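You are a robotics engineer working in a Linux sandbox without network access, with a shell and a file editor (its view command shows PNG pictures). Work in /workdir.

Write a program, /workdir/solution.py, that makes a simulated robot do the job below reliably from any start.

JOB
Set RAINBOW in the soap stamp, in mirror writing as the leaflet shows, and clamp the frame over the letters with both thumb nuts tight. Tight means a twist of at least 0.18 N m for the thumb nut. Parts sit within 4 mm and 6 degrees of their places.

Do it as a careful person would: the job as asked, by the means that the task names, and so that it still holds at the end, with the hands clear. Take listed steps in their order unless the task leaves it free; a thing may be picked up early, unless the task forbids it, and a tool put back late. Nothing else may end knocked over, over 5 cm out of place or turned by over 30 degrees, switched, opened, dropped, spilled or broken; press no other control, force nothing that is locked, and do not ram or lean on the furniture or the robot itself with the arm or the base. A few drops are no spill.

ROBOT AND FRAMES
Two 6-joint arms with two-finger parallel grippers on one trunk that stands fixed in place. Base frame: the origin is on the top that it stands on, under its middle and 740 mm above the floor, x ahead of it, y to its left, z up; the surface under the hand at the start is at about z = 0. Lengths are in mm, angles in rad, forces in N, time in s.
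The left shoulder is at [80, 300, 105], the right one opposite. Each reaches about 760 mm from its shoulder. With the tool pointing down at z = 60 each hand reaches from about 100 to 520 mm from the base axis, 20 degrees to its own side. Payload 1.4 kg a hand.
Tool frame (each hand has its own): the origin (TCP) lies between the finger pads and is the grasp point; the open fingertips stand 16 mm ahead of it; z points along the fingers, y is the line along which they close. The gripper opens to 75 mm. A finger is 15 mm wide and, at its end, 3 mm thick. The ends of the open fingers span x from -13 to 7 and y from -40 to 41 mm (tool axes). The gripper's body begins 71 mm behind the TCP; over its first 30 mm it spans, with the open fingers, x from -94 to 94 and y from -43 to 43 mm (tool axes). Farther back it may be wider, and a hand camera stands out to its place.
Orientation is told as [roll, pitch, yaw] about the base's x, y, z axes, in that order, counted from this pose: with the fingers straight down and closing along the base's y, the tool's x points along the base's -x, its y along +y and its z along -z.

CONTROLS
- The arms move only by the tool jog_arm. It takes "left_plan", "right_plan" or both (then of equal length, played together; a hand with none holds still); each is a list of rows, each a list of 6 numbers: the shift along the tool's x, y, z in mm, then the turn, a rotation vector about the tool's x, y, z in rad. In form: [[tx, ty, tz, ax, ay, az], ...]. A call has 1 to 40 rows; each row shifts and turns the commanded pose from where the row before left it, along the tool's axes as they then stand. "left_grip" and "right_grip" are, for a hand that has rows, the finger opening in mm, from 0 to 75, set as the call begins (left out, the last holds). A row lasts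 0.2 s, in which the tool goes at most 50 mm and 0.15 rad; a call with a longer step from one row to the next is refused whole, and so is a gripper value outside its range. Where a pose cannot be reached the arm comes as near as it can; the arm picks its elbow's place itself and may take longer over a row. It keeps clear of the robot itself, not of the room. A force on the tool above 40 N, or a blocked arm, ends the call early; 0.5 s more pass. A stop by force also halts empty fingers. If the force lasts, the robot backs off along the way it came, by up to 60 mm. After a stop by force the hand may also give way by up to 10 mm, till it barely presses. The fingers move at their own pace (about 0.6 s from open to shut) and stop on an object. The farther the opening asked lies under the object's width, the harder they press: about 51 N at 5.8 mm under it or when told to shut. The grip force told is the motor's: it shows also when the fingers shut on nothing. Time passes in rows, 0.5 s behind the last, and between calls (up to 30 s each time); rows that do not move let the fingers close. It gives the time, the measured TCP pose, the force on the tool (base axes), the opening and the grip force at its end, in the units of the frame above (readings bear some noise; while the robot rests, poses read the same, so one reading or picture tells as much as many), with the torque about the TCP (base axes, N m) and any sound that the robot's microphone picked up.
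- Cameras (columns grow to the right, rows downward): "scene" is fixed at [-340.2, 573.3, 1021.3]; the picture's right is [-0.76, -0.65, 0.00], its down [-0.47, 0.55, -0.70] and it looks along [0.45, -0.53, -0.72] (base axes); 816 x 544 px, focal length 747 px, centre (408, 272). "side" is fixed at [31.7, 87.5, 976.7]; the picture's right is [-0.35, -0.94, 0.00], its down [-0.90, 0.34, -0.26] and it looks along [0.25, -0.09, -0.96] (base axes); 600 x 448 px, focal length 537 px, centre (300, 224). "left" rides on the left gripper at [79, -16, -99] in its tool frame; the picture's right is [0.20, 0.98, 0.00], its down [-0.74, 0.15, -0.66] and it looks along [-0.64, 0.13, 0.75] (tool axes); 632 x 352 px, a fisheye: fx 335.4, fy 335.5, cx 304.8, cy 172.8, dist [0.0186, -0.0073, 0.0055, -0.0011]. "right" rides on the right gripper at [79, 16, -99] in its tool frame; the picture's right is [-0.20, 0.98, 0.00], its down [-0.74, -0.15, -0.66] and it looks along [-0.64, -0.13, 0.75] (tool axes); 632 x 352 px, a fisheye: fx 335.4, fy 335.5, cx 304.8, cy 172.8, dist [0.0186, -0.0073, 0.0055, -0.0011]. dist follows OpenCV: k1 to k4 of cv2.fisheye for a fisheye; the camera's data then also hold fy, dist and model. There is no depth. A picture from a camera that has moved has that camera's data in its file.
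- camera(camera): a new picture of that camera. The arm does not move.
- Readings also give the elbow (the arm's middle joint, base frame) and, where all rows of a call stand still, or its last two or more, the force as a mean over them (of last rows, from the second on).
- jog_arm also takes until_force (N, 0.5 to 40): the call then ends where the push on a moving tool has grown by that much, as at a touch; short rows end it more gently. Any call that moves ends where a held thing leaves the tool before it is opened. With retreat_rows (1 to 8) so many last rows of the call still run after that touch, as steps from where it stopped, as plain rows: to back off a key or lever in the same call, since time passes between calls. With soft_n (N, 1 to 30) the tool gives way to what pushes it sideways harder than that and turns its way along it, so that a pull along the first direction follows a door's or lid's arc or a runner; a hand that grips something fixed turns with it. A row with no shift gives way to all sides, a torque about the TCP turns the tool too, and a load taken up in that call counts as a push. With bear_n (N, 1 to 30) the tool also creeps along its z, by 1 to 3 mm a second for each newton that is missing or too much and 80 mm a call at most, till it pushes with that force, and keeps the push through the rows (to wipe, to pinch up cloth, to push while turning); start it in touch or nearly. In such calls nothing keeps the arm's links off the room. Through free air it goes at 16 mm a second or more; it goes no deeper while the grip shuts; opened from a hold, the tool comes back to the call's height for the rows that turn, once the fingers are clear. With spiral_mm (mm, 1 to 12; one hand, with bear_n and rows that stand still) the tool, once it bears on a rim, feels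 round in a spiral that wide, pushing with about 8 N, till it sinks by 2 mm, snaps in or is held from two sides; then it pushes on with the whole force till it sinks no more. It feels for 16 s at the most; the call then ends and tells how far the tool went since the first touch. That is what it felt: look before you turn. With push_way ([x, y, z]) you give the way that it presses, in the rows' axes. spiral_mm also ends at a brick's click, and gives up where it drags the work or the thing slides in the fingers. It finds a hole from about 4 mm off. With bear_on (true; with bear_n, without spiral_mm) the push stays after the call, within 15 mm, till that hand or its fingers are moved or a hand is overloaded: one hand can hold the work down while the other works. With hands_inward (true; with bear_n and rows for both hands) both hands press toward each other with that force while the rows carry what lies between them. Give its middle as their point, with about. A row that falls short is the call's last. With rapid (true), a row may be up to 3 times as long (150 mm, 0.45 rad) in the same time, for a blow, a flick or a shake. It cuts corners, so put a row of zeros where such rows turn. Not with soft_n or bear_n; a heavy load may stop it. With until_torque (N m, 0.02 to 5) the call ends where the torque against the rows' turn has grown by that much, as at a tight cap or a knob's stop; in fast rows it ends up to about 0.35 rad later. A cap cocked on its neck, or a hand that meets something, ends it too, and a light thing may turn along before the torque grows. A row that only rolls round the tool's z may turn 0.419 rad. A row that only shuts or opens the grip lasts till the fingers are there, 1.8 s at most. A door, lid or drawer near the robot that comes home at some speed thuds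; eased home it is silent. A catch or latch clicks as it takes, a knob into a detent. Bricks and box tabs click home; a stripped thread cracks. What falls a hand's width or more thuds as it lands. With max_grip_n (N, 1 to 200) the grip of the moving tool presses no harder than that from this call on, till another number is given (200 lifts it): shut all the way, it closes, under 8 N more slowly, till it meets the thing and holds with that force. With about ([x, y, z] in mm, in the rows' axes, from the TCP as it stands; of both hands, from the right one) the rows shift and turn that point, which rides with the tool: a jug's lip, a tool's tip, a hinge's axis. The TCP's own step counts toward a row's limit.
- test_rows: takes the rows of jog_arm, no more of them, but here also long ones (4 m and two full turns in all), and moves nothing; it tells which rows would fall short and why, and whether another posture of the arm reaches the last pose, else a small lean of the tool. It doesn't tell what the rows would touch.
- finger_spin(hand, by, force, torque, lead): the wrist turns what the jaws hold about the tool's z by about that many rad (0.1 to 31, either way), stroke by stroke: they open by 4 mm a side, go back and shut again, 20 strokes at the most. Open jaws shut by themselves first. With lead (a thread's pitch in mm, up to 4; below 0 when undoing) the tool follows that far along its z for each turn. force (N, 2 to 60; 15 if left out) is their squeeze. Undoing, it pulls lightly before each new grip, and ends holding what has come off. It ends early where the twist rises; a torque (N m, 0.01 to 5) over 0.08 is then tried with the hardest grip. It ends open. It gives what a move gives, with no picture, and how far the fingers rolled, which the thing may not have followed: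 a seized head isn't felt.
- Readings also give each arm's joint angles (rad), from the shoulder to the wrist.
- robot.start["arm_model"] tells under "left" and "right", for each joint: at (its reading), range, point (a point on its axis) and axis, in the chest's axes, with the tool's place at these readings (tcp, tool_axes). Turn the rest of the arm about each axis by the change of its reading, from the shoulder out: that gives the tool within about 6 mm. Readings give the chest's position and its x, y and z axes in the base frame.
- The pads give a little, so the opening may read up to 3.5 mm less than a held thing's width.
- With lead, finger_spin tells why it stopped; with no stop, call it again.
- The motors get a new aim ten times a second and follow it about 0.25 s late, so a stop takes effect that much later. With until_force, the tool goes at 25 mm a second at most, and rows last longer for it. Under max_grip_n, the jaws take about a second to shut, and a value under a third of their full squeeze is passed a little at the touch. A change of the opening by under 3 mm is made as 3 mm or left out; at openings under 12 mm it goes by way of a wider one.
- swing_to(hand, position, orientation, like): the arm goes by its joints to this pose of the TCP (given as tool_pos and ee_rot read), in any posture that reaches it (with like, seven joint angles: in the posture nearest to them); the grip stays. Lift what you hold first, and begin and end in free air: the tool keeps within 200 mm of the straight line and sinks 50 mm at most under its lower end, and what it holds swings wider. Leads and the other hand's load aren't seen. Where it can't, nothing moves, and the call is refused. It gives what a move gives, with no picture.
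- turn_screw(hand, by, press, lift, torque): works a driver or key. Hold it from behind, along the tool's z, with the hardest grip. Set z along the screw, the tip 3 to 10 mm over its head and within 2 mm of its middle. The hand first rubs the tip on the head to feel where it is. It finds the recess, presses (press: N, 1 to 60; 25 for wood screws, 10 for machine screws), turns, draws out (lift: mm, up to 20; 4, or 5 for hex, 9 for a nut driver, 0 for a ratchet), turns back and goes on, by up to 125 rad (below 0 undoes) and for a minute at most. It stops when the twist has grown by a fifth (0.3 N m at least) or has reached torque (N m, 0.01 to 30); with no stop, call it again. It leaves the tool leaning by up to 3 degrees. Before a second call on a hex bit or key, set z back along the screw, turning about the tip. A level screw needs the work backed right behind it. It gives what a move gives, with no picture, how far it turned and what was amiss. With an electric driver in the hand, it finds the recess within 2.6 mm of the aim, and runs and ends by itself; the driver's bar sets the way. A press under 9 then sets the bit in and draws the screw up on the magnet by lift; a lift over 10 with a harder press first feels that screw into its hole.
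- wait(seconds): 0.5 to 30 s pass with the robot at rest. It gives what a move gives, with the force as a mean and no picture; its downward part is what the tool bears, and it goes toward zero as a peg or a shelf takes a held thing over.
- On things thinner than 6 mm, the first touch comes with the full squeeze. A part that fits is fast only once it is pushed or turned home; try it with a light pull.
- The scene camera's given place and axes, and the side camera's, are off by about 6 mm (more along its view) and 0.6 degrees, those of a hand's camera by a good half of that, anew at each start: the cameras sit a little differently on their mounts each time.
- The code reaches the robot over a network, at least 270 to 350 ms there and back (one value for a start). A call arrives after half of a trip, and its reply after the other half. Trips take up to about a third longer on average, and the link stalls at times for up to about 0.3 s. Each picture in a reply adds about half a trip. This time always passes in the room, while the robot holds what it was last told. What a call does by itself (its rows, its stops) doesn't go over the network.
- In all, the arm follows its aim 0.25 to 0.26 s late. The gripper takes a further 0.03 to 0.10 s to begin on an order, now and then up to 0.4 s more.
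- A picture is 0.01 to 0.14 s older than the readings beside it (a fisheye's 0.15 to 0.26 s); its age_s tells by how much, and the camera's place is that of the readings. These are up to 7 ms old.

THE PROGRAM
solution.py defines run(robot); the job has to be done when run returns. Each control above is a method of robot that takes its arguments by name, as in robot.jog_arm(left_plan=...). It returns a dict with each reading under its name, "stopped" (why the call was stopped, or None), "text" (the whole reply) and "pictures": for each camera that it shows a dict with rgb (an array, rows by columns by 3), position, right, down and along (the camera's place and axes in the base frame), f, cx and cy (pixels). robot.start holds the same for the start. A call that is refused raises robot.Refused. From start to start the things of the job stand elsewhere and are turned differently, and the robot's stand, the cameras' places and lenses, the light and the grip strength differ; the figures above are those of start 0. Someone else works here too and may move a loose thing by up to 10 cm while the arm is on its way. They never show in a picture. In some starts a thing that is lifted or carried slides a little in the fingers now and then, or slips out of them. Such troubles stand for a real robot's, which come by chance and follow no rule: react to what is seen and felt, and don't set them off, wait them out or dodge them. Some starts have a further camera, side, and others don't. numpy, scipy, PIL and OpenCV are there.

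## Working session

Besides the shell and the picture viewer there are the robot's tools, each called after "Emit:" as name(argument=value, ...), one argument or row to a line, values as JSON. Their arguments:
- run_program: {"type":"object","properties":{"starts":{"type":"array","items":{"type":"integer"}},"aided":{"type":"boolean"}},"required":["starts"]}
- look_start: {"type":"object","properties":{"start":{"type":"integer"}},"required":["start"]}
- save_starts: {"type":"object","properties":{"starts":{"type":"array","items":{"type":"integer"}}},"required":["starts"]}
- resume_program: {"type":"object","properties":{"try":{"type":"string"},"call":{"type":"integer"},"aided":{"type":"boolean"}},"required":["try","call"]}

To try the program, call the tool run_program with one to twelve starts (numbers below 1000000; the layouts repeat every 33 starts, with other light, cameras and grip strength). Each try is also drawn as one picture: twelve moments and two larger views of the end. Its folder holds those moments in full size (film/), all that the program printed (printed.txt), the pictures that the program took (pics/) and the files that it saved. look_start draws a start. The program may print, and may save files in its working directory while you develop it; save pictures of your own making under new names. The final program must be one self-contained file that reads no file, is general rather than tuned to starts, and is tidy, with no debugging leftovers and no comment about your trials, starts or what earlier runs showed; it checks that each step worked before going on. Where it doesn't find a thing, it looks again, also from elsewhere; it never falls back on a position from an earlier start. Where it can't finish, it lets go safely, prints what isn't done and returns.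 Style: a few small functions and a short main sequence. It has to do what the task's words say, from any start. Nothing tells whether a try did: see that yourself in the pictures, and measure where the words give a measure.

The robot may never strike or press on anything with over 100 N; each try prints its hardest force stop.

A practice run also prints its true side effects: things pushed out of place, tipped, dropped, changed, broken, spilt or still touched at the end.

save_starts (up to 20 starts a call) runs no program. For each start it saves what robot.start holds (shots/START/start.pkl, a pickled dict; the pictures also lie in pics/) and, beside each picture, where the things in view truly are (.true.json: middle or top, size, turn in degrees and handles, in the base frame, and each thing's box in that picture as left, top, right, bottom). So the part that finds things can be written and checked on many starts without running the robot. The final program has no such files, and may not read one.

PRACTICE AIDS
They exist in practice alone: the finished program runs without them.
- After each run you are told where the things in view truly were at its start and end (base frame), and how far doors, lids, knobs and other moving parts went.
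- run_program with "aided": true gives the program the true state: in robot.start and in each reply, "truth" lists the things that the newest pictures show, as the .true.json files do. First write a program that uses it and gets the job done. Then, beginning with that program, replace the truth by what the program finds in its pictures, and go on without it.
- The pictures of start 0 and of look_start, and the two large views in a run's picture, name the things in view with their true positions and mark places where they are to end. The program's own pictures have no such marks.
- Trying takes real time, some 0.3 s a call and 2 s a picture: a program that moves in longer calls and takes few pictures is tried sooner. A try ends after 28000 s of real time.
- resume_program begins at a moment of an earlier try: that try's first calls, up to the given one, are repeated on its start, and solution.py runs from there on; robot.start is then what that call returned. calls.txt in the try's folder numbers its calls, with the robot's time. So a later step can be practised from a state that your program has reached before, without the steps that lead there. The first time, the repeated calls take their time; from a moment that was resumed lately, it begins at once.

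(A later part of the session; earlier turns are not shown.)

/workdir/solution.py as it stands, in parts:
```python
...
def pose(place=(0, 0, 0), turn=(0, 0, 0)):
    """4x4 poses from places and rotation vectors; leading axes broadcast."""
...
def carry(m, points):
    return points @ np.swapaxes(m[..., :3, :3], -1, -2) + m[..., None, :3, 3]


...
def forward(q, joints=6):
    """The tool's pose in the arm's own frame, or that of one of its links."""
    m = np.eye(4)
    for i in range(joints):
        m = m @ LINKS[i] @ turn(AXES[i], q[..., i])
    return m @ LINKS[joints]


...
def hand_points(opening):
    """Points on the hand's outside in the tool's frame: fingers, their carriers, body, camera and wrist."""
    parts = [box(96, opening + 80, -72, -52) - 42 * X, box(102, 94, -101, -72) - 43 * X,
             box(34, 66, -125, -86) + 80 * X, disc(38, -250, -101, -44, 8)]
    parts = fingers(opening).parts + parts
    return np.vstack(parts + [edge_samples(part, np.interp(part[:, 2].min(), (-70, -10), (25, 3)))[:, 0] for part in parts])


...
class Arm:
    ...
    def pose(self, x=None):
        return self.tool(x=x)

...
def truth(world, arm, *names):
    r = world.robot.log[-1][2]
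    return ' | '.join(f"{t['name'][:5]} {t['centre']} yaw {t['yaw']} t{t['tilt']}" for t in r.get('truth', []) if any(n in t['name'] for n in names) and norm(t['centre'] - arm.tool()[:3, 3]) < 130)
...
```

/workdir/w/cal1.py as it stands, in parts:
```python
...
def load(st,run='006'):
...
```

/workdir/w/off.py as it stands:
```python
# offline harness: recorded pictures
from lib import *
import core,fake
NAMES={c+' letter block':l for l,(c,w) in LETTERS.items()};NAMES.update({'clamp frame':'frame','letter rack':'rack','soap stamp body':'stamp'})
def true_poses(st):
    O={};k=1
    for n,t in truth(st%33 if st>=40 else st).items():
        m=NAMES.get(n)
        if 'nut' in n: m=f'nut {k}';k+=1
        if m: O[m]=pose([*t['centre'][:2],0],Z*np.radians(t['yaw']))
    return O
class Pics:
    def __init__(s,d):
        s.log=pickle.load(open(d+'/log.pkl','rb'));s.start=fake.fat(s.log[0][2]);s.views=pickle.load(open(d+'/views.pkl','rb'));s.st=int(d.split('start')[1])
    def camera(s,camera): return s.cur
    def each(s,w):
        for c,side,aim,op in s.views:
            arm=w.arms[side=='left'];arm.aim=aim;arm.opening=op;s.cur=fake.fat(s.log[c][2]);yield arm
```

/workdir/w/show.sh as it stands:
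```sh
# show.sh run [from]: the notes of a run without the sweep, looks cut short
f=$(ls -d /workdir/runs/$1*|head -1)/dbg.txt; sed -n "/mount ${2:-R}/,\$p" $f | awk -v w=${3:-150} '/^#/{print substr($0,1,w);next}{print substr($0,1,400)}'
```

```bash
cd /workdir; sh w/show.sh 030_start1 W 230 | grep -v '^$' | head -40; echo; sh w/show.sh 030_start9 W 230 | grep -v '^$' | head -30
```

```text
==== mount W at call 288
plan W right 508 direct cost=4.2 direct=4.2 least=2.8 tool=[[-0.0, 0.0, -1.0], [-3.5, 0.0, 31.0]]
#63 c290 look r [158.  88.  79.] ['W']: stamp .47m.48/.60/.94/3 frame .82m.75/.75/1/0 rack .41m.51/.57/1/1 W!! .39m.22/1/.04/15 nut 1 .85m.80/1/.98/8
trouble W is not where it was
#64 c296 look l [158.  87. 115.] ['W']: stamp .76m.62/.64/.88/2 rack .54m.65/.79/1/0
#65 c302 look r [156.  87. 118.] ['W']: stamp .65m.61/.73/.93/1 frame .85m.72/.55/1/0 rack .51m.63/.73/1/0 nut 1 .85m.79/1/1/2
#66 c308 look l [158.  87. 115.] ['W']: stamp .59m.55/.69/.94/0 frame .85m.76/.78/.99/0 rack .46m.56/.70/1/0 nut 1 .87m.79/1/.95/6
#67 c314 look r [ 322. -101.  168.] []: frame .94m.54/.22/1/4
#68 c316 look r [ 327. -171.  164.] []: ?W[255,-422]L.62
#69 c318 look r [220. -55. 157.] []: stamp .78m.59/.41/.90/1 ?W[65,118].81 W .84m.80/1/.99/1 [+.17]
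plan W right 508 direct cost=3.2 direct=3.2 least=2.8 tool=[[-0.0, 0.0, -1.0], [-3.5, 0.0, 31.0]]
#71 c320 look r [ 65. 120.  90.] ['W']: stamp .39m.44/.51/.91/0 W .85m.79/1/.85/1 [+.77] nut 1 .85m.59/.42/.81/0
grip W [ 2.04 -0.82 -0.33  0.01  0.01 -0.  ] [-0.5, -0.8, -2.4]
#72 c329 look r [213. 110.  91.] ['W', 'stamp']: W .89m.74/.86/.76/0 stamp .84m.52/.24/.96/2 rack .64m.65/.58/1/0 nut 1 .75m.71/1/.98/2
hold W 19.2 [-2.41 -0.15  0.71 -0.   -0.01 -0.  ]
#73 c331 look r [208. 105.  55.] ['W', 'stamp']: W .94m.72/.69/.80/1 stamp .90m.44/.16/.78/3 rack .57m.63/.66/1/1 nut 1 .76m.70/1/.84/0 nut 2 .58m.65/1/1/1
hold W 19.2 [-2.46 -0.26  0.84 -0.   -0.    0.01]
down [-2.15  0.45  6.02  0.21  0.    0.  ] [-0.4, -6.9, -1.4]
pressed [ 0.15 -0.51 -2.21 -0.    0.01  0.01] [1.8, 8.5, 3.6]
#74 c338 look r [215.  96.  99.] ['W', 'stamp']: stamp .97m.60/.29/.91/6 rack .65m.67/.66/1/3 W .88m.59/.39/.81/2 nut 1 .76m.73/1/.97/1
after W True [-0.36 -0.06  0.01 -0.    0.05  0.06]
#75 c339 look r [215.  96.  99.] ['R', 'stamp']: stamp .96m.60/.31/.95/1 rack .60m.65/.66/.99/1 nut 1 .77m.74/1/.91/1
#76 c341 look r [215.  18. 110.] ['R']: stamp .75m.53/.33/.96/3 frame .97m.52/.18/.97/1 rack .51m.64/.86/1/0 R .72m.63/.68/.86/0 [+1.93] nut 1 .76m.71/1/.95/0
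after R True [-0.69 -0.31 -0.01 -0.    0.02  0.01]
#77 c342 look r [215.  18. 110.] ['A', 'stamp']: stamp .92m.60/.33/.93/0 frame .97m.52/.18/.97/0 rack .54m.65/.86/1/0 nut 1 .76m.72/1/.91/0
#78 c344 look r [213.  31. 117.] ['A']: stamp .76m.56/.34/.95/1 rack .55m.66/.89/1/0 A .87m.61/.49/.60/0 nut 1 .77m.72/1/.93/0
after A True [-0.49 -0.41 -0.02 -0.    0.   -0.01]
#79 c345 look r [213.  31. 117.] ['I', 'stamp']: stamp .92m.62/.34/.95/0 rack .52m.64/.88/1/0 nut 1 .78m.72/1/.93/0
#80 c347 look r [213.  43. 118.] ['I']: stamp .73m.53/.31/.98/0 rack .53m.65/.90/1/0 nut 1 .78m.73/1/.97/0
#81 c353 look l [215.  43. 117.] ['I']: stamp .74m.52/.28/.91/0 frame .90m.80/.78/.97/0 rack .56m.67/.89/1/0
#82 c355 look l [215.  42. 114.] ['I']: stamp .93m.63/.33/.94/0 frame .89m.80/.78/1/1 rack .49m.54/.50/.99/1
after I False [-0. -0. -0. -0. -0. -0.]
==== mount I at call 355
#83 c357 look l [216.  44. 117.] ['I']: stamp .73m.52/.29/.91/1 frame .88m.79/.79/.97/0 rack .57m.68/.90/1/0 ?I[214,44].63 ?I[404,169]L.39
#84 c359 look l [216.  42. 114.] ['I']: stamp .91m.63/.34/.97/0 frame .90m.81/.79/1/0 rack .53m.55/.50/.99/0
#85 c366 look r [212.  42. 117.] ['I']: stamp .72m.51/.28/.98/0 rack .52m.65/.91/1/1 nut 1 .79m.74/1/.93/0 ?I[213,52].61 I!! .70m.54/.75/.44/1
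#86 c368 look r [297. -64. 166.] []: frame .95m.86/.91/.99/2
#87 c370 look r [ 282. -107.  160.] []: ?I[340,-380]L.47
#88 c372 look r [309. -89. 163.] []: frame .93m.86/1/.99/1
#89 c374 look r [160. -23. 159.] []: stamp .65m.57/.66/.90/0 frame .95m.81/.72/.94/0 ?I[214,48].67 I .89m.64/.67/.74/0

==== mount W at call 445
plan W left 714 [110. -90.   0.] cost=4.5 direct=inf least=2.0 tool=[[-0.0, -0.0, -1.0], [-0.0, -1.5, 31.0]]
#156 c451 look l [166. 215.  85.] ['W']: W .76m.75/1/.75/1 [+3.79] nut 1 .96m.64/.37/.96/1
grip W [ 0.72 -0.44 -1.69  0.   -0.01  0.01] [2.8, -0.7, 0.0]
#157 c462 look l [103. -88.  70.] ['W']: W .85m.73/.86/.85/1 frame .93m.77/.60/.98/0
hold W 16.1 [-1.1   0.25  2.13  0.01  0.02  0.  ]
#158 c466 look l [110. -85.  79.] ['W']: frame .91m.79/.66/.91/2 W .82m.77/1/.80/1 [+4.56]
plan W right 508 direct cost=2.9 direct=2.9 least=2.0 tool=[[-0.0, 0.0, -1.0], [-3.5, 0.0, 31.0]]
#159 c472 look r [110. -87.  86.] ['W']: stamp .74m.58/.53/.92/2 rack .53m.56/.53/1/2 W .84m.78/1/.82/1 [+5.17] nut 2 .65m.57/.64/1/3
grip W [-0.77 -1.17 -2.47  0.01 -0.    0.  ] [1.6, 1.7, -0.2]
#160 c481 look r [212.   8.  92.] ['W', 'stamp']: W .90m.75/.91/.82/1 stamp .89m.53/.25/.96/3 rack .56m.63/.63/.99/4 nut 2 .79m.75/1/.97/2
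hold W 19.1 [ 0.15  0.13  1.78  0.01 -0.01  0.01]
#161 c483 look r [210.   8.  64.] ['W', 'stamp']: W .85m.74/.88/.83/0 stamp .94m.47/.17/.73/1 rack .55m.64/.66/1/2 nut 2 .75m.75/1/.95/5
hold W 19.1 [ 0.15  0.19  1.79  0.01 -0.01  0.  ]
down [-3.39  3.49  4.01  0.21  0.01 -0.01] [-1.3, -5.3, -1.5]
pressed [-2.29 -0.32 -1.47 -0.01  0.02 -0.  ] [0.8, 5.9, 2.7]
#162 c492 look r [217.  -2.  94.] ['W', 'stamp']: stamp .98m.60/.29/.95/0 rack .61m.67/.74/.99/3 W .91m.60/.40/.82/0 nut 1 .68m.62/.71/.97/1 nut 2 .80m.76/1/.97/1
after W True [ 0.52 -0.02 -0.02  0.   -0.   -0.02]
#163 c493 look r [217.  -2.  95.] ['R', 'stamp']: stamp .98m.61/.29/.96/0 rack .60m.67/.73/1/2 nut 1 .72m.63/.71/.97/1 nut 2 .79m.75/1/.97/2
#164 c495 look r [216. -86. 115.] ['R']: stamp .79m.57/.34/.94/1 frame .94m.66/.34/1/6 rack .60m.67/.82/.96/2 R .56m.52/.59/.67/1
after R True [-0.57  0.12  0.   -0.   -0.04  0.02]
#165 c496 look r [216. -86. 115.] ['A', 'stamp']: stamp .94m.64/.37/.91/0 frame .93m.65/.34/1/0 rack .59m.66/.82/.96/3
#166 c498 look r [215. -72. 115.] ['A']: stamp .83m.59/.35/.95/1 frame .90m.60/.29/.96/3 rack .59m.66/.81/.99/2 nut 2 .79m.76/1/.97/3
#167 c500 look r [218. -71. 113.] ['A']: stamp .80m.64/.59/.89/0 frame .92m.85/.95/.99/4 rack .35m.53/.79/1/2 nut 1 .85m.73/.82/.98/1
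#168 c502 look r [214. -69. 114.] ['A']: stamp .96m.69/.40/.91/0 rack .67m.69/.71/.99/2
after A False [-0. -0. -0. -0. -0. -0.]
==== mount A at call 502
#169 c504 look r [215. -72. 115.] ['A']: stamp .74m.57/.39/.96/1 frame .91m.61/.29/.98/1 rack .57m.66/.81/.99/1 nut 2 .79m.77/1/.97/1 ?A[211,-68].61
#170 c506 look r [214. -71. 114.] ['A']: stamp .93m.68/.42/.93/1 rack .66m.69/.74/.99/2 ?A[214,-84].62 A .51m.57/.81/.77/1 [-.13]
trouble no way to take A
```

```bash
cd /workdir; sh w/show.sh 030_start2 "nut 2" 130 | grep -v '^$' | head -20 | cut -c1-420; cat runs/030_start2/printed.txt | tail -20 | cut -c1-300
```

```text
==== mount nut 2 at call 389
plan nut 2 right 57 direct cost=2.0 direct=2.0 least=1.6 tool=[[-0.0, -0.0, -1.0], [0.0, 0.0, 18.0]]
   c390 jog_arm: None | the right forearm leant on something, up to 7 N
trouble the right arm was stopped: out of reach
plan nut 2 right 57 direct cost=2.0 direct=2.0 least=1.6 tool=[[-0.0, -0.0, -1.0], [0.0, 0.0, 18.0]]
   c391 jog_arm: None | the right forearm leant on something, up to 9 N
trouble the right arm was stopped: out of reach
plan nut 2 right 57 direct cost=2.3 direct=2.3 least=1.6 tool=[[-0.0, -0.0, -1.0], [0.0, 0.0, 18.0]]
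   c392 jog_arm: None | the right forearm leant on something, up to 9 N
trouble the right arm was stopped: out of reach
plan nut 2 right 27 direct cost=2.2 direct=2.2 least=1.6 tool=[[-0.0, 0.0, -1.0], [0.0, -0.0, 18.0]]
   c393 jog_arm: None | the left forearm leant on something, up to 10 N
trouble the right arm was stopped: out of reach
plan nut 2 right 27 direct cost=2.3 direct=2.3 least=1.6 tool=[[-0.0, 0.0, -1.0], [0.0, -0.0, 18.0]]
   c394 jog_arm: None | the left forearm leant on something, up to 10 N
trouble the right arm was stopped: out of reach
plan nut 2 right 32 direct cost=2.2 direct=2.2 least=1.6 tool=[[-0.0, 0.0, -1.0], [0.0, -0.0, 18.0]]
   c395 jog_arm: None | the left forearm leant on something, up to 10 N
trouble the right arm was stopped: out of reach
plan nut 2 right 32 direct cost=2.9 direct=2.9 least=1.6 tool=[[-0.0, 0.0, -1.0], [0.0, -0.0, 18.0]]
    try: _run(tap)
         ~~~~^^^^^
  File "solution.py", line 1360, in run
    fold(world)
    ~~~~^^^^^^^
  File "solution.py", line 954, in fold
    travel(world, arm, folded(arm))
    ~~~~~~^^^^^^^^^^^^^^^^^^^^^^^^^
  File "solution.py", line 891, in travel
    arm.follow(rise(arm, arm.q, 95))
    ~~~~~~~~~~^^^^^^^^^^^^^^^^^^^^^^
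  File "solution.py", line 608, in follow
    self.play(aims, **options)
    ~~~~~~~~~^^^^^^^^^^^^^^^^^
  File "solution.py", line 1456, in play
    try: _play(a, aims, **k)
         ~~~~~^^^^^^^^^^^^^^
  File "solution.py", line 584, in play
    raise Trouble(f"the {self.side} arm was stopped: {reply['stopped'] or 'out of reach'}")
<run_path>.Trouble: the right arm was stopped: out of reach
```

```bash
cd /workdir/w; export OMP_NUM_THREADS=1; python - <<'E'
import pickle,numpy as np
np.set_printoptions(precision=2,suppress=True)
L=pickle.load(open('/workdir/runs/030_start2/log.pkl','rb'))
for i in (389,390,391,393,394):
    n,k,r=L[i]
    print(i,n,{a:(len(b) if isinstance(b,list) else b) for a,b in k.items()})
    print('   ',r['text'][:420].replace('\n',' | '))
    print('   R',r['right_tool_pos'],r['right_joint angles'],r['right_elbow'],'L',r['left_tool_pos'],r['left_joint angles'],r['left_elbow'])
E
cat t13.py | head -30; cat p_reach.py
```

```text
389 camera {'camera': 'right'}
    taken
from off import *
for st in range(33):
    T=truth(st);out=[]
    for n,t in T.items():
        if 'letter block' in n or 'nut' in n or 'frame' in n:
            x,y,z=t['centre']
            d=np.hypot(max(abs(x-60)-54,0),max(abs(abs(y)-300)-112,0))
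            if d<45 or np.hypot(x+30,y)<125: out.append(f"{n[:6]}({x:.0f},{y:.0f}) d{d:.0f} t{np.hypot(x+30,y):.0f}")
    print(st,len([n for n in T if 'letter block' in n or 'nut' in n or 'frame' in n]),out)

def _run(tap):
    import re
    world = World(tap); arm = world.arms[0]; arm.realign()
    arm.follow(np.linspace(arm.q, np.array([.6, -.1, 1.7, 1.3, 0, 0]), 12)[1:], grip=34)
    rng = np.random.default_rng(1); out = []; t0 = time.time()
    while len(out) < 900:
        if len(out) == 750: arm.grip(20)
        a = rng.uniform(-.3, 2.0); r = rng.uniform(40, 150)
        tilt = rng.normal(0, .3, 2) * rng.choice([0, 1, 1])
        end = pose((r * np.cos(a), r * np.sin(a), rng.uniform(17, 40) - 105), (*tilt, 0)) @ turn(Z, rng.uniform(-np.pi, np.pi)) @ DOWN
        b = a + rng.normal(0, .5); way = np.array([np.cos(b), np.sin(b), rng.choice([0, 0, .5, 3])]); way = unit(way)
        P = pose(np.linspace(84, 0, 29)[:, None] * way) @ end
        q = inverse(P); ok = np.minimum(q - LOW, HIGH - q).min(1) > .02
        n = ok.argmin() if not ok.all() else len(ok)
        if n < 15: continue
        P, q = P[:n], q[:n]
        up = arm.solve(arm.tool(q[0]) * 1) * 0 + inverse(pose(40 * Z) @ P[0]).clip(LOW + .03, HIGH - .03)
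        allp = np.vstack([forward(np.linspace(arm.aim, up, 9)), P])
        rows = untwist(inv(allp[:-1]) @ allp[1:]).round(5).tolist()
        try: t = tap.r.test_rows(right_plan=rows)['text']
        except tap.Refused as e: t = 'REF ' + str(e)
        out.append((P, t, arm.opening))
    pickle.dump(out, open('reach.pkl', 'wb'))Traceback (most recent call last):
  File "<stdin>", line 8, in <module>
KeyError: 'right_tool_pos'
```

View /workdir/runs/030_start2/film.png

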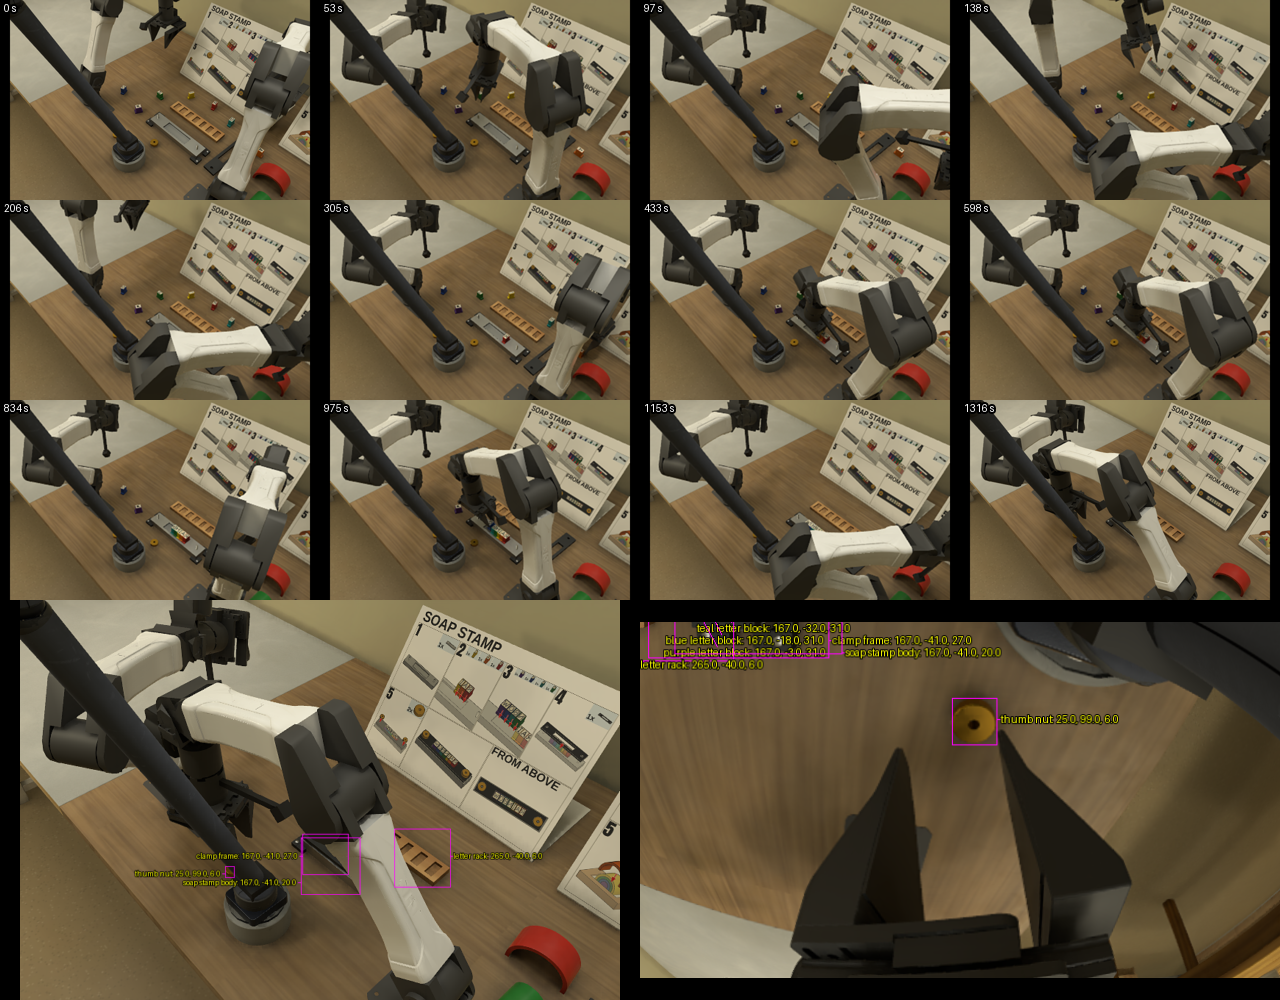

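```bash
cd /workdir/w; export OMP_NUM_THREADS=1; python - <<'E'
import pickle,numpy as np
np.set_printoptions(precision=2,suppress=True)
L=pickle.load(open('/workdir/runs/030_start2/log.pkl','rb'))
for i in (388,390,391,393,394):
    n,k,r=L[i]
    print(i,n,{a:(len(b) if isinstance(b,list) else b) for a,b in k.items()})
    print('   ',' | '.join(l for l in r['text'].split('\n') if not l.startswith(('left_','right_','chest','time')))[:620])
    print('   R',r['right_tool_pos'],r['right_joint angles'],r['right_elbow'],'L',r['left_tool_pos'],r['left_joint angles'],r['left_elbow'])
print(L[390][2]['text'])
E
```

```text
388 jog_arm {'right_plan': 9}
    right joints allow a turn about the tool's z of: [2.443, -1.92]
   R [168.4, -140.5, 101.2] [1.021, -0.079, 0.0, 2.009, 1.269, 1.581, -0.168] [59.9, -301.0, 368.1] L [301.8, 441.4, 151.4] [-0.515, -0.824, 0.0, 2.616, 0.195, 1.599, 0.01] [-90.6, 215.1, 284.1]
390 jog_arm {'right_plan': 40, 'right_grip': 39.0}
    right hand out of reach, approached as far as the arm can: row 38 (row 38: the arm would meet the other arm; short by 8.0 mm and 0.017 rad) | right joints allow a turn about the tool's z of: [0.698, 0.0] | the right forearm leant on something, up to 7 N
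   R [48.3, 73.5, 85.5] [1.635, 0.609, 0.0, 1.192, 1.375, 1.555, -0.354] [49.0, -129.1, 322.0] L [302.3, 441.0, 151.6] [-0.513, -0.824, 0.0, 2.616, 0.195, 1.599, 0.01] [-90.6, 215.1, 284.1]
391 jog_arm {'right_plan': 5}
    right hand out of reach, approached as far as the arm can: row 2 (row 2: the arm would meet the other arm; short by 7.0 mm and 0.0 rad) | right joints allow a turn about the tool's z of: [0.698, 0.0] | the right forearm leant on something, up to 9 N
   R [48.4, 72.6, 85.9] [1.635, 0.611, 0.0, 1.189, 1.384, 1.555, -0.354] [49.0, -128.8, 320.9] L [302.6, 440.4, 151.5] [-0.51, -0.824, 0.0, 2.616, 0.195, 1.599, 0.01] [-92.0, 215.0, 284.0]
393 jog_arm {'right_plan': 5}
    right hand out of reach, approached as far as the arm can: row 2 (row 2: the arm would meet the other arm; short by 9.0 mm and 0.017 rad) | right joints allow a turn about the tool's z of: [0.698, 0.0] | the left forearm leant on something, up to 10 N
   R [48.3, 72.7, 86.1] [1.635, 0.611, 0.0, 1.185, 1.386, 1.555, -0.354] [49.0, -128.8, 320.9] L [302.9, 440.1, 151.5] [-0.508, -0.824, 0.0, 2.616, 0.195, 1.599, 0.01] [-92.0, 215.0, 284.0]
394 jog_arm {'right_plan': 5}
    right hand out of reach, approached as far as the arm can: row 2 (row 2: the arm would meet the other arm; short by 9.0 mm and 0.017 rad) | right joints allow a turn about the tool's z of: [0.698, 0.0] | the left forearm leant on something, up to 10 N
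   R [48.3, 72.9, 86.1] [1.635, 0.613, 0.0, 1.185, 1.386, 1.555, -0.356] [49.0, -128.8, 320.9] L [303.0, 440.0, 151.5] [-0.508, -0.824, 0.0, 2.616, 0.195, 1.599, 0.01] [-92.0, 215.0, 284.0]
time_s: 1301.9
left_tool_pos: [302.3, 441.0, 151.6]
left_ee_rot: [0.002, -1.154, 0.539]
left_contact_force: [-0.2, -1.6, 1.0]
left_ft_torque: [-0.01, 0.07, 0.0]
left_opening: 60.0
left_grasp_force: 0.1
left_joint angles: [-0.513, -0.824, 0.0, 2.616, 0.195, 1.599, 0.01]
left_elbow: [-90.6, 215.1, 284.1]
right_tool_pos: [48.3, 73.5, 85.5]
right_ee_rot: [0.028, 0.028, 1.99]
right_contact_force: [1.7, -9.6, -3.0]
right_ft_torque: [0.07, -0.04, -0.06]
right_opening: 39.1
right_grasp_force: 0.1
right_joint angles: [1.635, 0.609, 0.0, 1.192, 1.375, 1.555, -0.354]
right_elbow: [49.0, -129.1, 322.0]
right hand out of reach, approached as far as the arm can: row 38 (row 38: the arm would meet the other arm; short by 8.0 mm and 0.017 rad)
right joints allow a turn about the tool's z of: [0.698, 0.0]
the right forearm leant on something, up to 7 N
chest position: [0.1, -0.1, 105.0]
chest axes: [[1.0, 0.0, 0.0], [0.0, 1.0, 0.0], [0.0, 0.0, 1.0]]
```

```bash
cd /workdir/w; export OMP_NUM_THREADS=1; python - <<'E'
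import pickle,numpy as np,sys,collections,re
sys.path.insert(0,'/workdir')
from solution import *
R=pickle.load(open('/workdir/runs/031_start0/reach.pkl','rb'))
c=collections.Counter(re.sub(r'[\d\.\-]+','#',re.sub(r'(\d+, )+','',t))[:230] for _,t,_ in R)
for k,v in c.most_common(8): print(v,repr(k))
for q in ([-0.5,-0.8,2.6,.2,0,0],[-.5,-.4,2.0,1.2,0,0],[-.3,-.5,2.1,1.2,0,0],[-.3,-.6,2.2,1.0,0,0],[-.2,-.7,2.3,.9,0,0],[-.6,-.3,1.95,1.3,0,0]):
    q=np.array(q);B=pose((60,-300,105))
    hp=carry(B@forward(q),hand_points(60))
    print(q,'tcp',(B@forward(q))[:3,3].round(),'elbow',(B@forward(q,2))[:3,3].round(),'wrist',(B@forward(q,3))[:3,3].round(),hp.min(0).round(),hp.max(0).round())
from off import truth
for st in range(33):
    T=truth(st)
    print(st,[(n[:9],np.round(t['centre']).astype(int).tolist()) for n,t in T.items() if t['centre'][2]>45 or 'stamp body' in n]) if st%3==0 else 0
E
```

```text
483 "right hand would fall short: row # (row #: the arm would meet the robot's body; short by # mm and # rad; no clear posture reaches the last pose from here)"
204 'every row is in reach'
201 "right hand would fall short: row # (row #: the arm would meet the robot's body; short by # mm and # rad; no clear posture reaches the last pose from here; it does with the tool turned by [#] rad about the base axes)"
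12 "right hand would fall short: row # (row #: the arm would meet the robot's body; short by # mm and # rad; another posture of the arm reaches the last pose)"
[-0.5 -0.8  2.6  0.2  0.   0. ] tcp [ 308. -436.  152.] elbow [ -89. -219.  289.] wrist [ 133. -340.  292.] [ 102. -492.   99.] [ 338. -302.  330.]
[-0.5 -0.4  2.   1.2  0.   0. ] tcp [ 238. -397.  160.] elbow [ -13. -260.  348.] wrist [ 204. -379.  401.] [ 105. -491.  143.] [ 331. -304.  423.]
[-0.3 -0.5  2.1  1.2  0.   0. ] tcp [ 231. -353.  148.] elbow [ -42. -269.  337.] wrist [ 194. -341.  390.] [  94. -440.  132.] [ 316. -277.  411.]
[-0.3 -0.6  2.2  1.   0.   0. ] tcp [ 255. -360.  147.] elbow [ -63. -262.  323.] wrist [ 172. -335.  376.] [ 104. -442.  131.] [ 323. -281.  404.]
[-0.2 -0.7  2.3  0.9  0.   0. ] tcp [ 261. -341.  141.] elbow [ -87. -270.  307.] wrist [ 155. -319.  360.] [ 105. -417.  126.] [ 315. -263.  390.]
[-0.6  -0.3   1.95  1.3   0.    0.  ] tcp [ 220. -409.  153.] elbow [  12. -267.  357.] wrist [ 218. -408.  398.] [ 103. -511.  137.] [ 324. -315.  414.]
0 [('stamp lea', [552, -106, 133]), ('soap stam', [217, -140, 20])]
3 [('rainbow l', [529, -500, 133]), ('soap stam', [217, -40, 20])]
6 [('rainbow l', [529, -550, 133]), ('stamp lea', [537, 35, 133]), ('soap stam', [217, -90, 20])]
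9 [('rainbow l', [529, -500, 133]), ('stamp lea', [523, 33, 133]), ('soap stam', [217, -40, 20])]
12 [('stamp lea', [563, -98, 133]), ('rainbow l', [529, -550, 133]), ('soap stam', [217, -90, 20])]
15 [('rainbow l', [529, -500, 133]), ('soap stam', [217, -40, 20])]
18 [('rainbow l', [529, -500, 133]), ('soap stam', [217, -40, 20])]
21 [('rainbow l', [529, -500, 133]), ('soap stam', [221, 27, 20])]
24 [('rainbow l', [529, -450, 133]), ('stamp lea', [525, 15, 133]), ('soap stam', [217, 10, 20])]
27 [('rainbow l', [529, -400, 133]), ('stamp lea', [543, 116, 133]), ('soap stam', [217, 60, 20])]
30 [('stamp lea', [540, -109, 133]), ('soap stam', [217, -140, 20])]
```

```bash
cd /workdir; sh w/show.sh 030_start9 R 330 | grep -v '^$' | sed '/mount A/,$d' | sed -E 's/(stamp|rack|frame|nut [12]|[AINBOW]) [-.0-9]+m[-.0-9/]+( \[[-+.0-9]+\])?//g; s/  +/ /g' | awk '!/^#/ || /R/' | cut -c1-200 | head -70; grep -n "R \|?R" runs/030_start9/dbg.txt | head -8 | sed -E 's/(stamp|rack|frame|nut [12]|[AINBOW]) [-.0-9]+m[-.0-9/]+( \[[-+.0-9]+\])?//g; s/  +/ /g' | cut -c1-200; cd w; python -c "
from off import *
print({n:(t['centre'],t['yaw'],t['tilt']) for n,t in truth(9).items() if 'red l' in n or 'rack' in n})"
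```

```text
==== mount R at call 54
#30 c72 look r [ 187. -207. 174.] []: ?R[317,-273].65 R .61m.66/.99/.64/1 [-.15]
plan R right 518 direct cost=5.1 direct=5.1 least=1.2 tool=[[-0.3, 0.0, -1.0], [1.1, -0.0, 31.0]]
#32 c74 look r [ 322. -257. 83.] ['R']: R!! .77m.64/.99/.27/1 ?R[333,-280]L.64 R!! .81m.63/1/.32/1 ?R[321,-274].63 R!! .64m.59/.97/.44/3 ?R[285,-396]L.63 R!! .56m.47/1/.25/8 ?R[302,-334]L.54 R!! .59m.
trouble R is not where it was
#33 c76 look r [ 321. -271. 115.] ['R']: ?R[295,-393]L.52 R!! .42m.44/1/.31/1 ?R[285,-326]L.48 R!! .57m.50/.92/.31/1 ?R[326,-364]L.46 R!! .64m.41/1/.19/1
#34 c78 look r [ 322. -272. 115.] ['R']: ?R[321,-273].67 R .90m.74/.97/.62/4 [+.21]
plan R right 526 direct cost=2.4 direct=2.4 least=1.2 tool=[[-0.0, 0.0, -1.0], [-1.5, 0.0, 31.0]]
#35 c80 look r [ 314. -279. 84.] ['R']: R!! .72m.64/1/.33/3 ?R[323,-305]L.60 R!! .66m.45/.87/.32/0 ?R[267,-309]L.55 R!! .62m.45/.74/.37/1 ?R[324,-268].53 R!! .51m.50/.96/.27/0 ?R[336,-260]L.45
trouble R is not where it was
#36 c82 look r [ 321. -273. 115.] ['R']: ?R[296,-303]L.47 R!! .58m.54/.97/.47/1 ?R[326,-359]L.42 ?R[324,-341]L.40
#37 c84 look r [ 321. -273. 114.] ['R']: ?R[320,-305]L.63 R!! .77m.57/.78/.28/0
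#38 c86 look r [ 322. -272. 114.] ['R']: ?R[322,-272].63 R!! .76m.64/.98/.41/2 ?R[336,-268]L.58 R!! .59m.53/.95/.52/1 ?R[276,-385]L.56 R!! .47m.45/1/.38/3 ?R[279,-310]L.50 R!! .57m.45/1/.40/0
#44 c98 look r [ 105. -155. 168.] []: ?R[322,-272].51 ?R[300,-266]L.48
#46 c102 look r [ 227. -349. 172.] []: ?R[303,-386]L.51 R!! .48m.45/1/.29/4 ?R[294,-372]L.50 R!! .49m.48/1/.40/1 ?R[273,-308]L.39
#47 c104 look r [ 240. -311. 179.] []: ?R[296,-362]L.56 R!! .61m.53/1/.29/2 ?R[284,-298]L.56 R!! .56m.56/1/.45/2 ?R[319,-359]L.52 R!! .68m.48/1/.20/1 ?R[326,-323]L.48 R!! .50m.38/1/.26/1
#48 c106 look r [ 195. -393. 175.] []: ?R[277,-380]L.53 ?R[304,-382]L.38
#64 c142 look r [ 303. -126. 166.] []: ?R[324,-272].64 R!! .77m.68/.97/.53/2 ?R[311,-272]L.57 R!! .59m.55/.87/.57/1 ?R[310,-385]L.54 R!! .64m.46/.91/.16/0 ?R[330,-331]L.48 R!! .42m.43/1/.50/1
#70 c154 look r [ 245. -332. 175.] []: ?R[301,-342]L.43 ?R[280,-297]L.43 ?R[296,-297]L.42
#71 c156 look r [ 235. -281. 179.] []: ?R[323,-363]L.61 R!! .74m.56/.96/.22/0 ?R[321,-270].60 R!! .69m.63/.95/.53/3 ?R[285,-298]L.55 R!! .56m.54/1/.44/2 ?R[326,-372].47 R!! .40m.35/1/.19/4
#72 c158 look r [ 190. -385. 172.] []: ?R[302,-388]L.40
trouble R is nowhere to be seen
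#87 c191 look r [ 321. -272. 115.] ['R']: ?R[298,-367]L.53 R!! .61m.56/1/.31/3 ?R[282,-309]L.50 R!! .49m.39/.90/.38/2 ?R[284,-381]L.49 R!! .47m.46/1/.27/5 ?R[312,-308]L.39
#88 c193 look r [ 321. -271. 113.] ['R']: ?R[308,-298]L.61 R!! .79m.54/.84/.21/1
#89 c195 look r [ 321. -273. 114.] ['R']: ?R[321,-272].65 R!! .83m.66/.97/.45/1 ?R[336,-263]L.56 R!! .73m.65/.98/.36/7 ?R[311,-306]L.56 R!! .61m.49/1/.39/0 ?R[324,-385]L.50
#91 c199 look r [ 291. -112. 166.] []: ?R[322,-272].64 R!! .76m.65/.94/.46/4 ?R[321,-265]L.59 R!! .55m.58/.98/.56/2 ?R[286,-299]L.51 R!! .43m.45/1/.41/2 ?R[330,-331]L.45
#97 c211 look r [ 249. -321. 173.] []: ?R[338,-350]L.49 ?R[296,-329]L.45 R!! .41m.36/1/.15/2
#98 c213 look r [ 221. -311. 175.] []: ?R[321,-270].59 R!! .63m.59/.98/.28/0 ?R[286,-305]L.53 R!! .50m.44/1/.27/1 ?R[280,-315]L.49 R!! .55m.48/1/.42/4 ?R[305,-359]L.42
#114 c250 look r [285. -64. 174.] []: ?R[323,-273].63 R!! .71m.58/.95/.41/1 ?R[319,-263]L.58 R!! .63m.54/.84/.32/0
#120 c262 look r [ 186. -210. 174.] []: ?R[323,-271].59 R .60m.60/1/.71/1 [-.11]
plan R right 518 direct cost=5.5 direct=5.5 least=1.2 tool=[[-0.3, 0.0, -1.0], [1.1, -0.0, 31.0]]
#122 c264 look r [ 320. -256. 80.] ['R']: R!! .75m.64/1/.29/1 ?R[334,-279]L.65 R!! .79m.63/.97/.33/1 ?R[321,-274].61 R!! .69m.62/.97/.46/3 ?R[311,-417]L.60 R!! .47m.43/1/.36/3 ?R[273,-298]L.52 R!! .59
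trouble R is not where it was
#123 c266 look r [ 321. -272. 115.] ['R']: ?R[297,-366]L.53 R!! .60m.55/1/.31/3 ?R[297,-366]L.53 R!! .56m.53/1/.31/5 ?R[285,-326]L.50 R!! .49m.38/.92/.38/2 ?R[332,-333]L.40
#124 c268 look r [ 322. -272. 114.] ['R']: ?R[321,-272].65 R .87m.72/.98/.61/3 [+.21]
plan R right 526 direct cost=3.3 direct=3.3 least=1.2 tool=[[-0.0, 0.0, -1.0], [-1.5, 0.0, 31.0]]
#125 c270 look r [ 314. -279. 83.] ['R']: R .69m.62/1/.45/3 [+.35]
grip R [ 1.11 -0.12 -1.2 0. 0. -0. ] [-3.5, -0.7, -0.4]
#126 c280 look r [212. -75. 90.] ['R', 'stamp']: R .87m.76/.90/.86/1 
hold R 19.1 [-1.1 0.1 2.15 -0. 0.01 0.01]
#127 c282 look r [213. -77. 65.] ['R', 'stamp']: R .84m.75/.90/.83/0 
hold R 19.1 [-0.83 0.11 1.74 -0. 0.01 0.01]
down [-0.61 2.74 7.72 0.2 -0. 0. ] [-0.3, -5.0, 3.6]
pressed [-1.95 -0.83 -0.83 -0.01 0.02 0. ] [1.5, 6.3, 1.0]
#128 c288 look r [216. -85. 98.] ['R', 'stamp']: R .86m.71/.73/.93/1 [-.19] 
after R True [ 1.02 -0.24 -0.01 0.05 0. -3.14]
plan R left 310 direct cost=2.9 direct=2.9 least=1.2 tool=[[0.0, 0.0, -1.0], [0.0, 3.5, 31.0]]
#129 c294 look l [207. -84. 104.] ['R']: R .81m.69/.68/.74/2 [+.79] 
grip R [ 0.05 -0.09 -1.29 0. -0. -0.01] [-1.0, 4.0, 0.0]
#130 c302 look l [211. -71. 88.] ['R', 'stamp']: R .75m.69/.83/.80/7 
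hold R 12.1 [ 0.37 0.52 -0.15 0.01 -0.07 0. ]
#131 c304 look l [215. -75. 66.] ['R', 'stamp']: R .76m.70/.83/.86/0 
hold R 12.1 [ 0.31 0.62 -0.02 0.02 -0.07 0. ]
down [-4.49 1.95 2.55 0.21 0.01 -0. ] [1.2, -5.1, 1.6]
pressed [-0.68 -0.47 -1.02 -0. 0.01 -0. ] [-1.4, 8.6, -1.9]
#132 c313 look l [213. -88. 96.] ['R', 'stamp']: R .74m.71/.90/.77/0 [+1.34] 
after R True [ 0.02 -0. 0. -0. -0.02 -0.02]
6:#5 c18 look r [ 74. -149. 168.] []: ?R[321,-265]L.49
8:#7 c22 look r [ 251. -343. 175.] []: ?R[300,-373]L.47 R!! .58m.46/.76/.27/2 ?R[296,-300]L.46 R!! .35m.35/1/.23/1 ?R[296,-300]L.46 R!! .35m.35/1/.23/1 ?R[300,-373]L.46 R!! .59m.47/.78/.27/3
9:#8 c24 look r [ 226. -303. 178.] []: ?R[324,-270].58 R!! .64m.60/.99/.59/2 ?R[289,-300]L.53 R!! .58m.52/1/.37/1 ?R[302,-367]L.46 R!! .43m.37/1/.30/2 ?R[335,-360]L.45
10:#9 c26 look r [ 181. -403. 172.] []: ?R[308,-389]L.49 R!! .50m.39/.78/.35/4 ?R[307,-389]L.48 R!! .49m.38/.78/.38/4
23:==== mount R at call 54
30:#30 c72 look r [ 187. -207. 174.] []: ?R[317,-273].65 R .61m.66/.99/.64/1 [-.15]
31:plan R right 518 direct cost=5.1 direct=5.1 least=1.2 tool=[[-0.3, 0.0, -1.0], [1.1, -0.0, 31.0]]
32:#32 c74 look r [ 322. -257. 83.] ['R']: R!! .77m.64/.99/.27/1 ?R[333,-280]L.64 R!! .81m.63/1/.32/1 ?R[321,-274].63 R!! .64m.59/.97/.44/3 ?R[285,-396]L.63 R!! .56m.47/1/.25/8 ?R[302,-334]L.54 R!! .5Traceback (most recent call last):
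  File "<string>", line 3, in <module>
    print({n:(t['centre'],t['yaw'],t['tilt']) for n,t in truth(9).items() if 'red l' in n or 'rack' in n})
                                   ~^^^^^^^^
KeyError: 'tilt'
```

```bash
cd /workdir/w; cat mont.py; python - <<'E'
from off import *
print({n:t for n,t in truth(9).items() if 'red ' in n})
import cv2,glob
ims=[cv2.imread(glob.glob(f'/workdir/runs/030_start9/dbg/{n:03d}_*')[0]) for n in (32,34,35,36)]
ims=[cv2.resize(i,None,fx=.6,fy=.6,interpolation=cv2.INTER_AREA) for i in ims]
cv2.imwrite('m1.png',np.vstack([np.hstack(ims[:2]),np.hstack(ims[2:])]))
E
```

```text
import sys,cv2,numpy as np,os
# mont.py out cols scale files...
out,cols,s=sys.argv[1],int(sys.argv[2]),float(sys.argv[3])
ims=[]
for f in sys.argv[4:]:
    im=cv2.imread(f); im=cv2.resize(im,None,fx=s,fy=s,interpolation=cv2.INTER_CUBIC if s>=1 else cv2.INTER_AREA)
    cv2.putText(im,os.path.basename(f)[:-4],(4,14),0,0.5,(0,255,255),1); ims.append(im)
H=max(i.shape[0] for i in ims);W=max(i.shape[1] for i in ims)
ims=[cv2.copyMakeBorder(i,0,H-i.shape[0],0,W-i.shape[1],0) for i in ims]
while len(ims)%cols: ims.append(np.zeros_like(ims[0]))
cv2.imwrite(out,np.vstack([np.hstack(ims[i:i+cols]) for i in range(0,len(ims),cols)]))
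{'red letter block': {'name': 'red letter block', 'centre': [321.0, -270.0, 18.0], 'size': [13.0, 28.0, 29.0], 'yaw': 102.0, 'tilt': 18, 'foot_top_z': [0.0, 37.0]}, 'red soap arch': {'name': 'red soap arch', 'centre': [298.0, -342.0, 27.0], 'size': [92.0, 45.0, 54.0], 'yaw': -86.0, 'tilt': 0, 'foot_top_z': [0.0, 54.0]}}
```

View /workdir/w/m1.png

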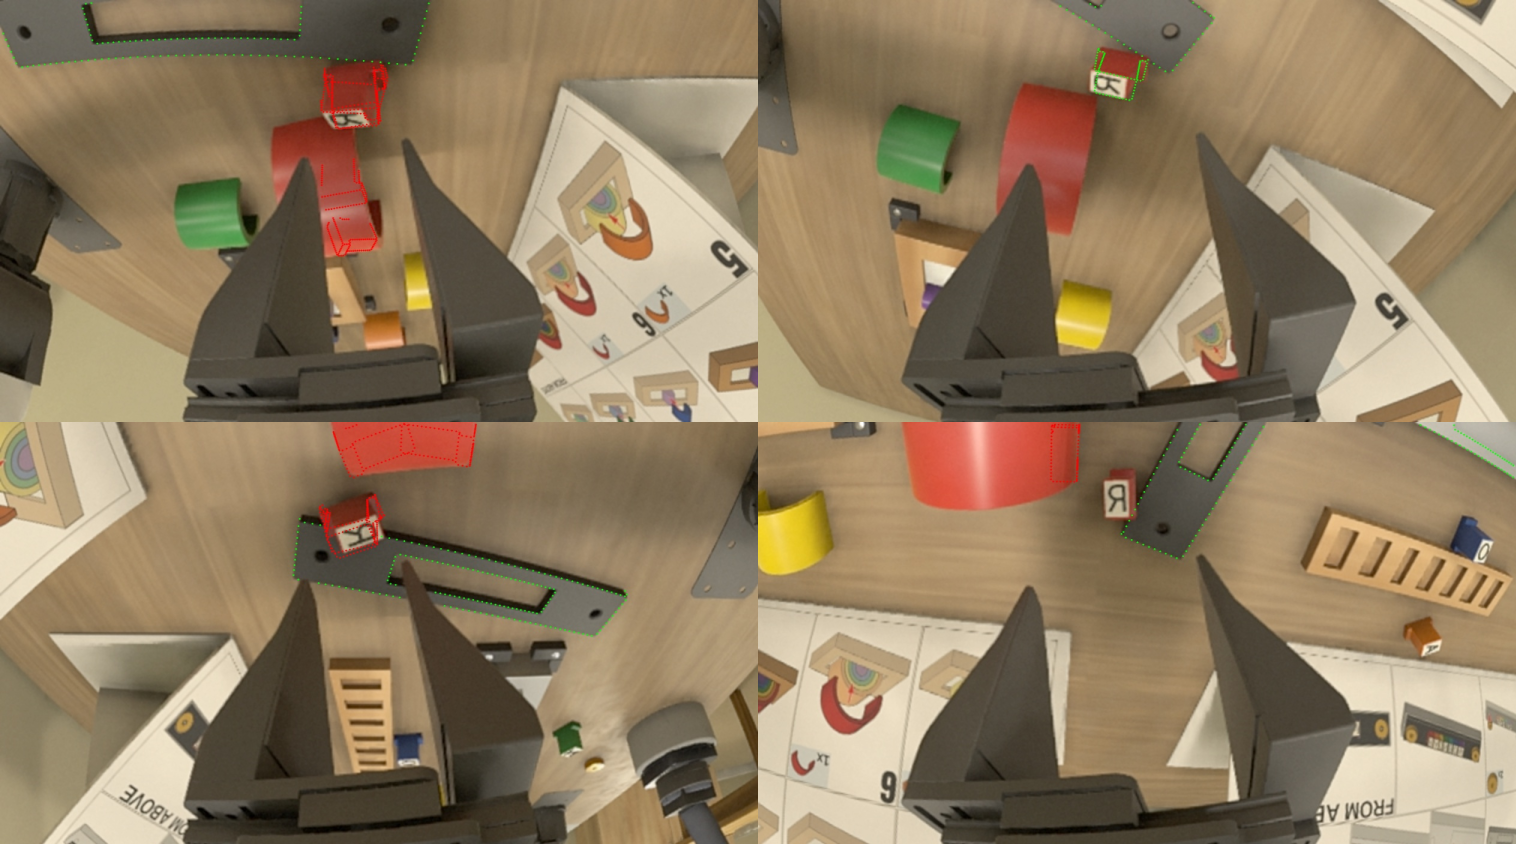

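```bash
cd /workdir/w; python - <<'E'
from off import *
for st in range(33):
    o=[(n[:9],t['centre'],t.get('tilt')) for n,t in truth(st).items() if ('block' in n or 'nut' in n or 'frame' in n) and (t.get('tilt') or t['foot_top_z'][0]>1)]
    if o: print(st,' '.join(f"{n}{np.int_(c).tolist()}t{t}" for n,c,t in o).replace(', ',','))
E
cat t5.py off.py | head -70
```

```text
7 red lette[350,-160,7]t90
9 red lette[321,-270,18]t18
11 yellow le[266,-105,10]t67 purple le[330,-130,9]t90
28 yellow le[235,18,5]t90
31 orange le[386,-174,18]t17
import sys;sys.path.insert(0,'/workdir')
from off import *
import solution as S
def one(d):
    o='/tmp/o/'+os.path.basename(d);os.system(f'rm -rf {o}; mkdir -p {o}');R=Pics(d);os.chdir(o);S.DBG['n']=0;w=S.World(R);O=true_poses(R.st);V=[];t0=time.time()
    for i,arm in enumerate(R.each(w)):
        V.append(w.look(arm))
        if len(V)==11: w.chart(V);V=[]
        if i==21: break
    r=[]
    for t in w.things:
        if t.anchor is None: r.append(t.name+'?');continue
        T=O[t.name] if 'nut' not in t.name else min(O['nut 1'],O['nut 2'],key=lambda M:norm(M[:3,3]-t.middle()))
        e=t.middle()-carry(T,t.shape.middle[None])[0];ro=np.degrees(untwist(inv(T)@t.pose())[3:]);yaw=ro[2] if t.name in 'RABW' or t.name=='stamp' else (ro[2]+90)%180-90
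        r.append(f"{t.name}{'' if t.sure else '~'}({e[0]:.0f},{e[1]:.0f},{e[2]:.0f}"+(f" {yaw:.0f}°" if 'nut' not in t.name else '')+(f" tilt{np.degrees(np.arccos(t.pose()[2,2])):.0f}" if t.pose()[2,2]<.997 else '')+')')
    pickle.dump(S.DBG.pop('letters',[]),open('letters.pkl','wb'))
    print(R.st,' '.join(r),'rej',open('dbg.txt').read().count('!!'),round(time.time()-t0),flush=True)
if __name__=='__main__':
    from multiprocessing import Pool
    Pool(2).map(one,[os.path.abspath(d) for g in sys.argv[1:] for d in sorted(glob.glob('../runs/'+g))],1)
# offline harness: recorded pictures
from lib import *
import core,fake
NAMES={c+' letter block':l for l,(c,w) in LETTERS.items()};NAMES.update({'clamp frame':'frame','letter rack':'rack','soap stamp body':'stamp'})
def true_poses(st):
    O={};k=1
    for n,t in truth(st%33 if st>=40 else st).items():
        m=NAMES.get(n)
        if 'nut' in n: m=f'nut {k}';k+=1
        if m: O[m]=pose([*t['centre'][:2],0],Z*np.radians(t['yaw']))
    return O
class Pics:
    def __init__(s,d):
        s.log=pickle.load(open(d+'/log.pkl','rb'));s.start=fake.fat(s.log[0][2]);s.views=pickle.load(open(d+'/views.pkl','rb'));s.st=int(d.split('start')[1])
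    def camera(s,camera): return s.cur
    def each(s,w):
        for c,side,aim,op in s.views:
            arm=w.arms[side=='left'];arm.aim=aim;arm.opening=op;s.cur=fake.fat(s.log[c][2]);yield arm
```

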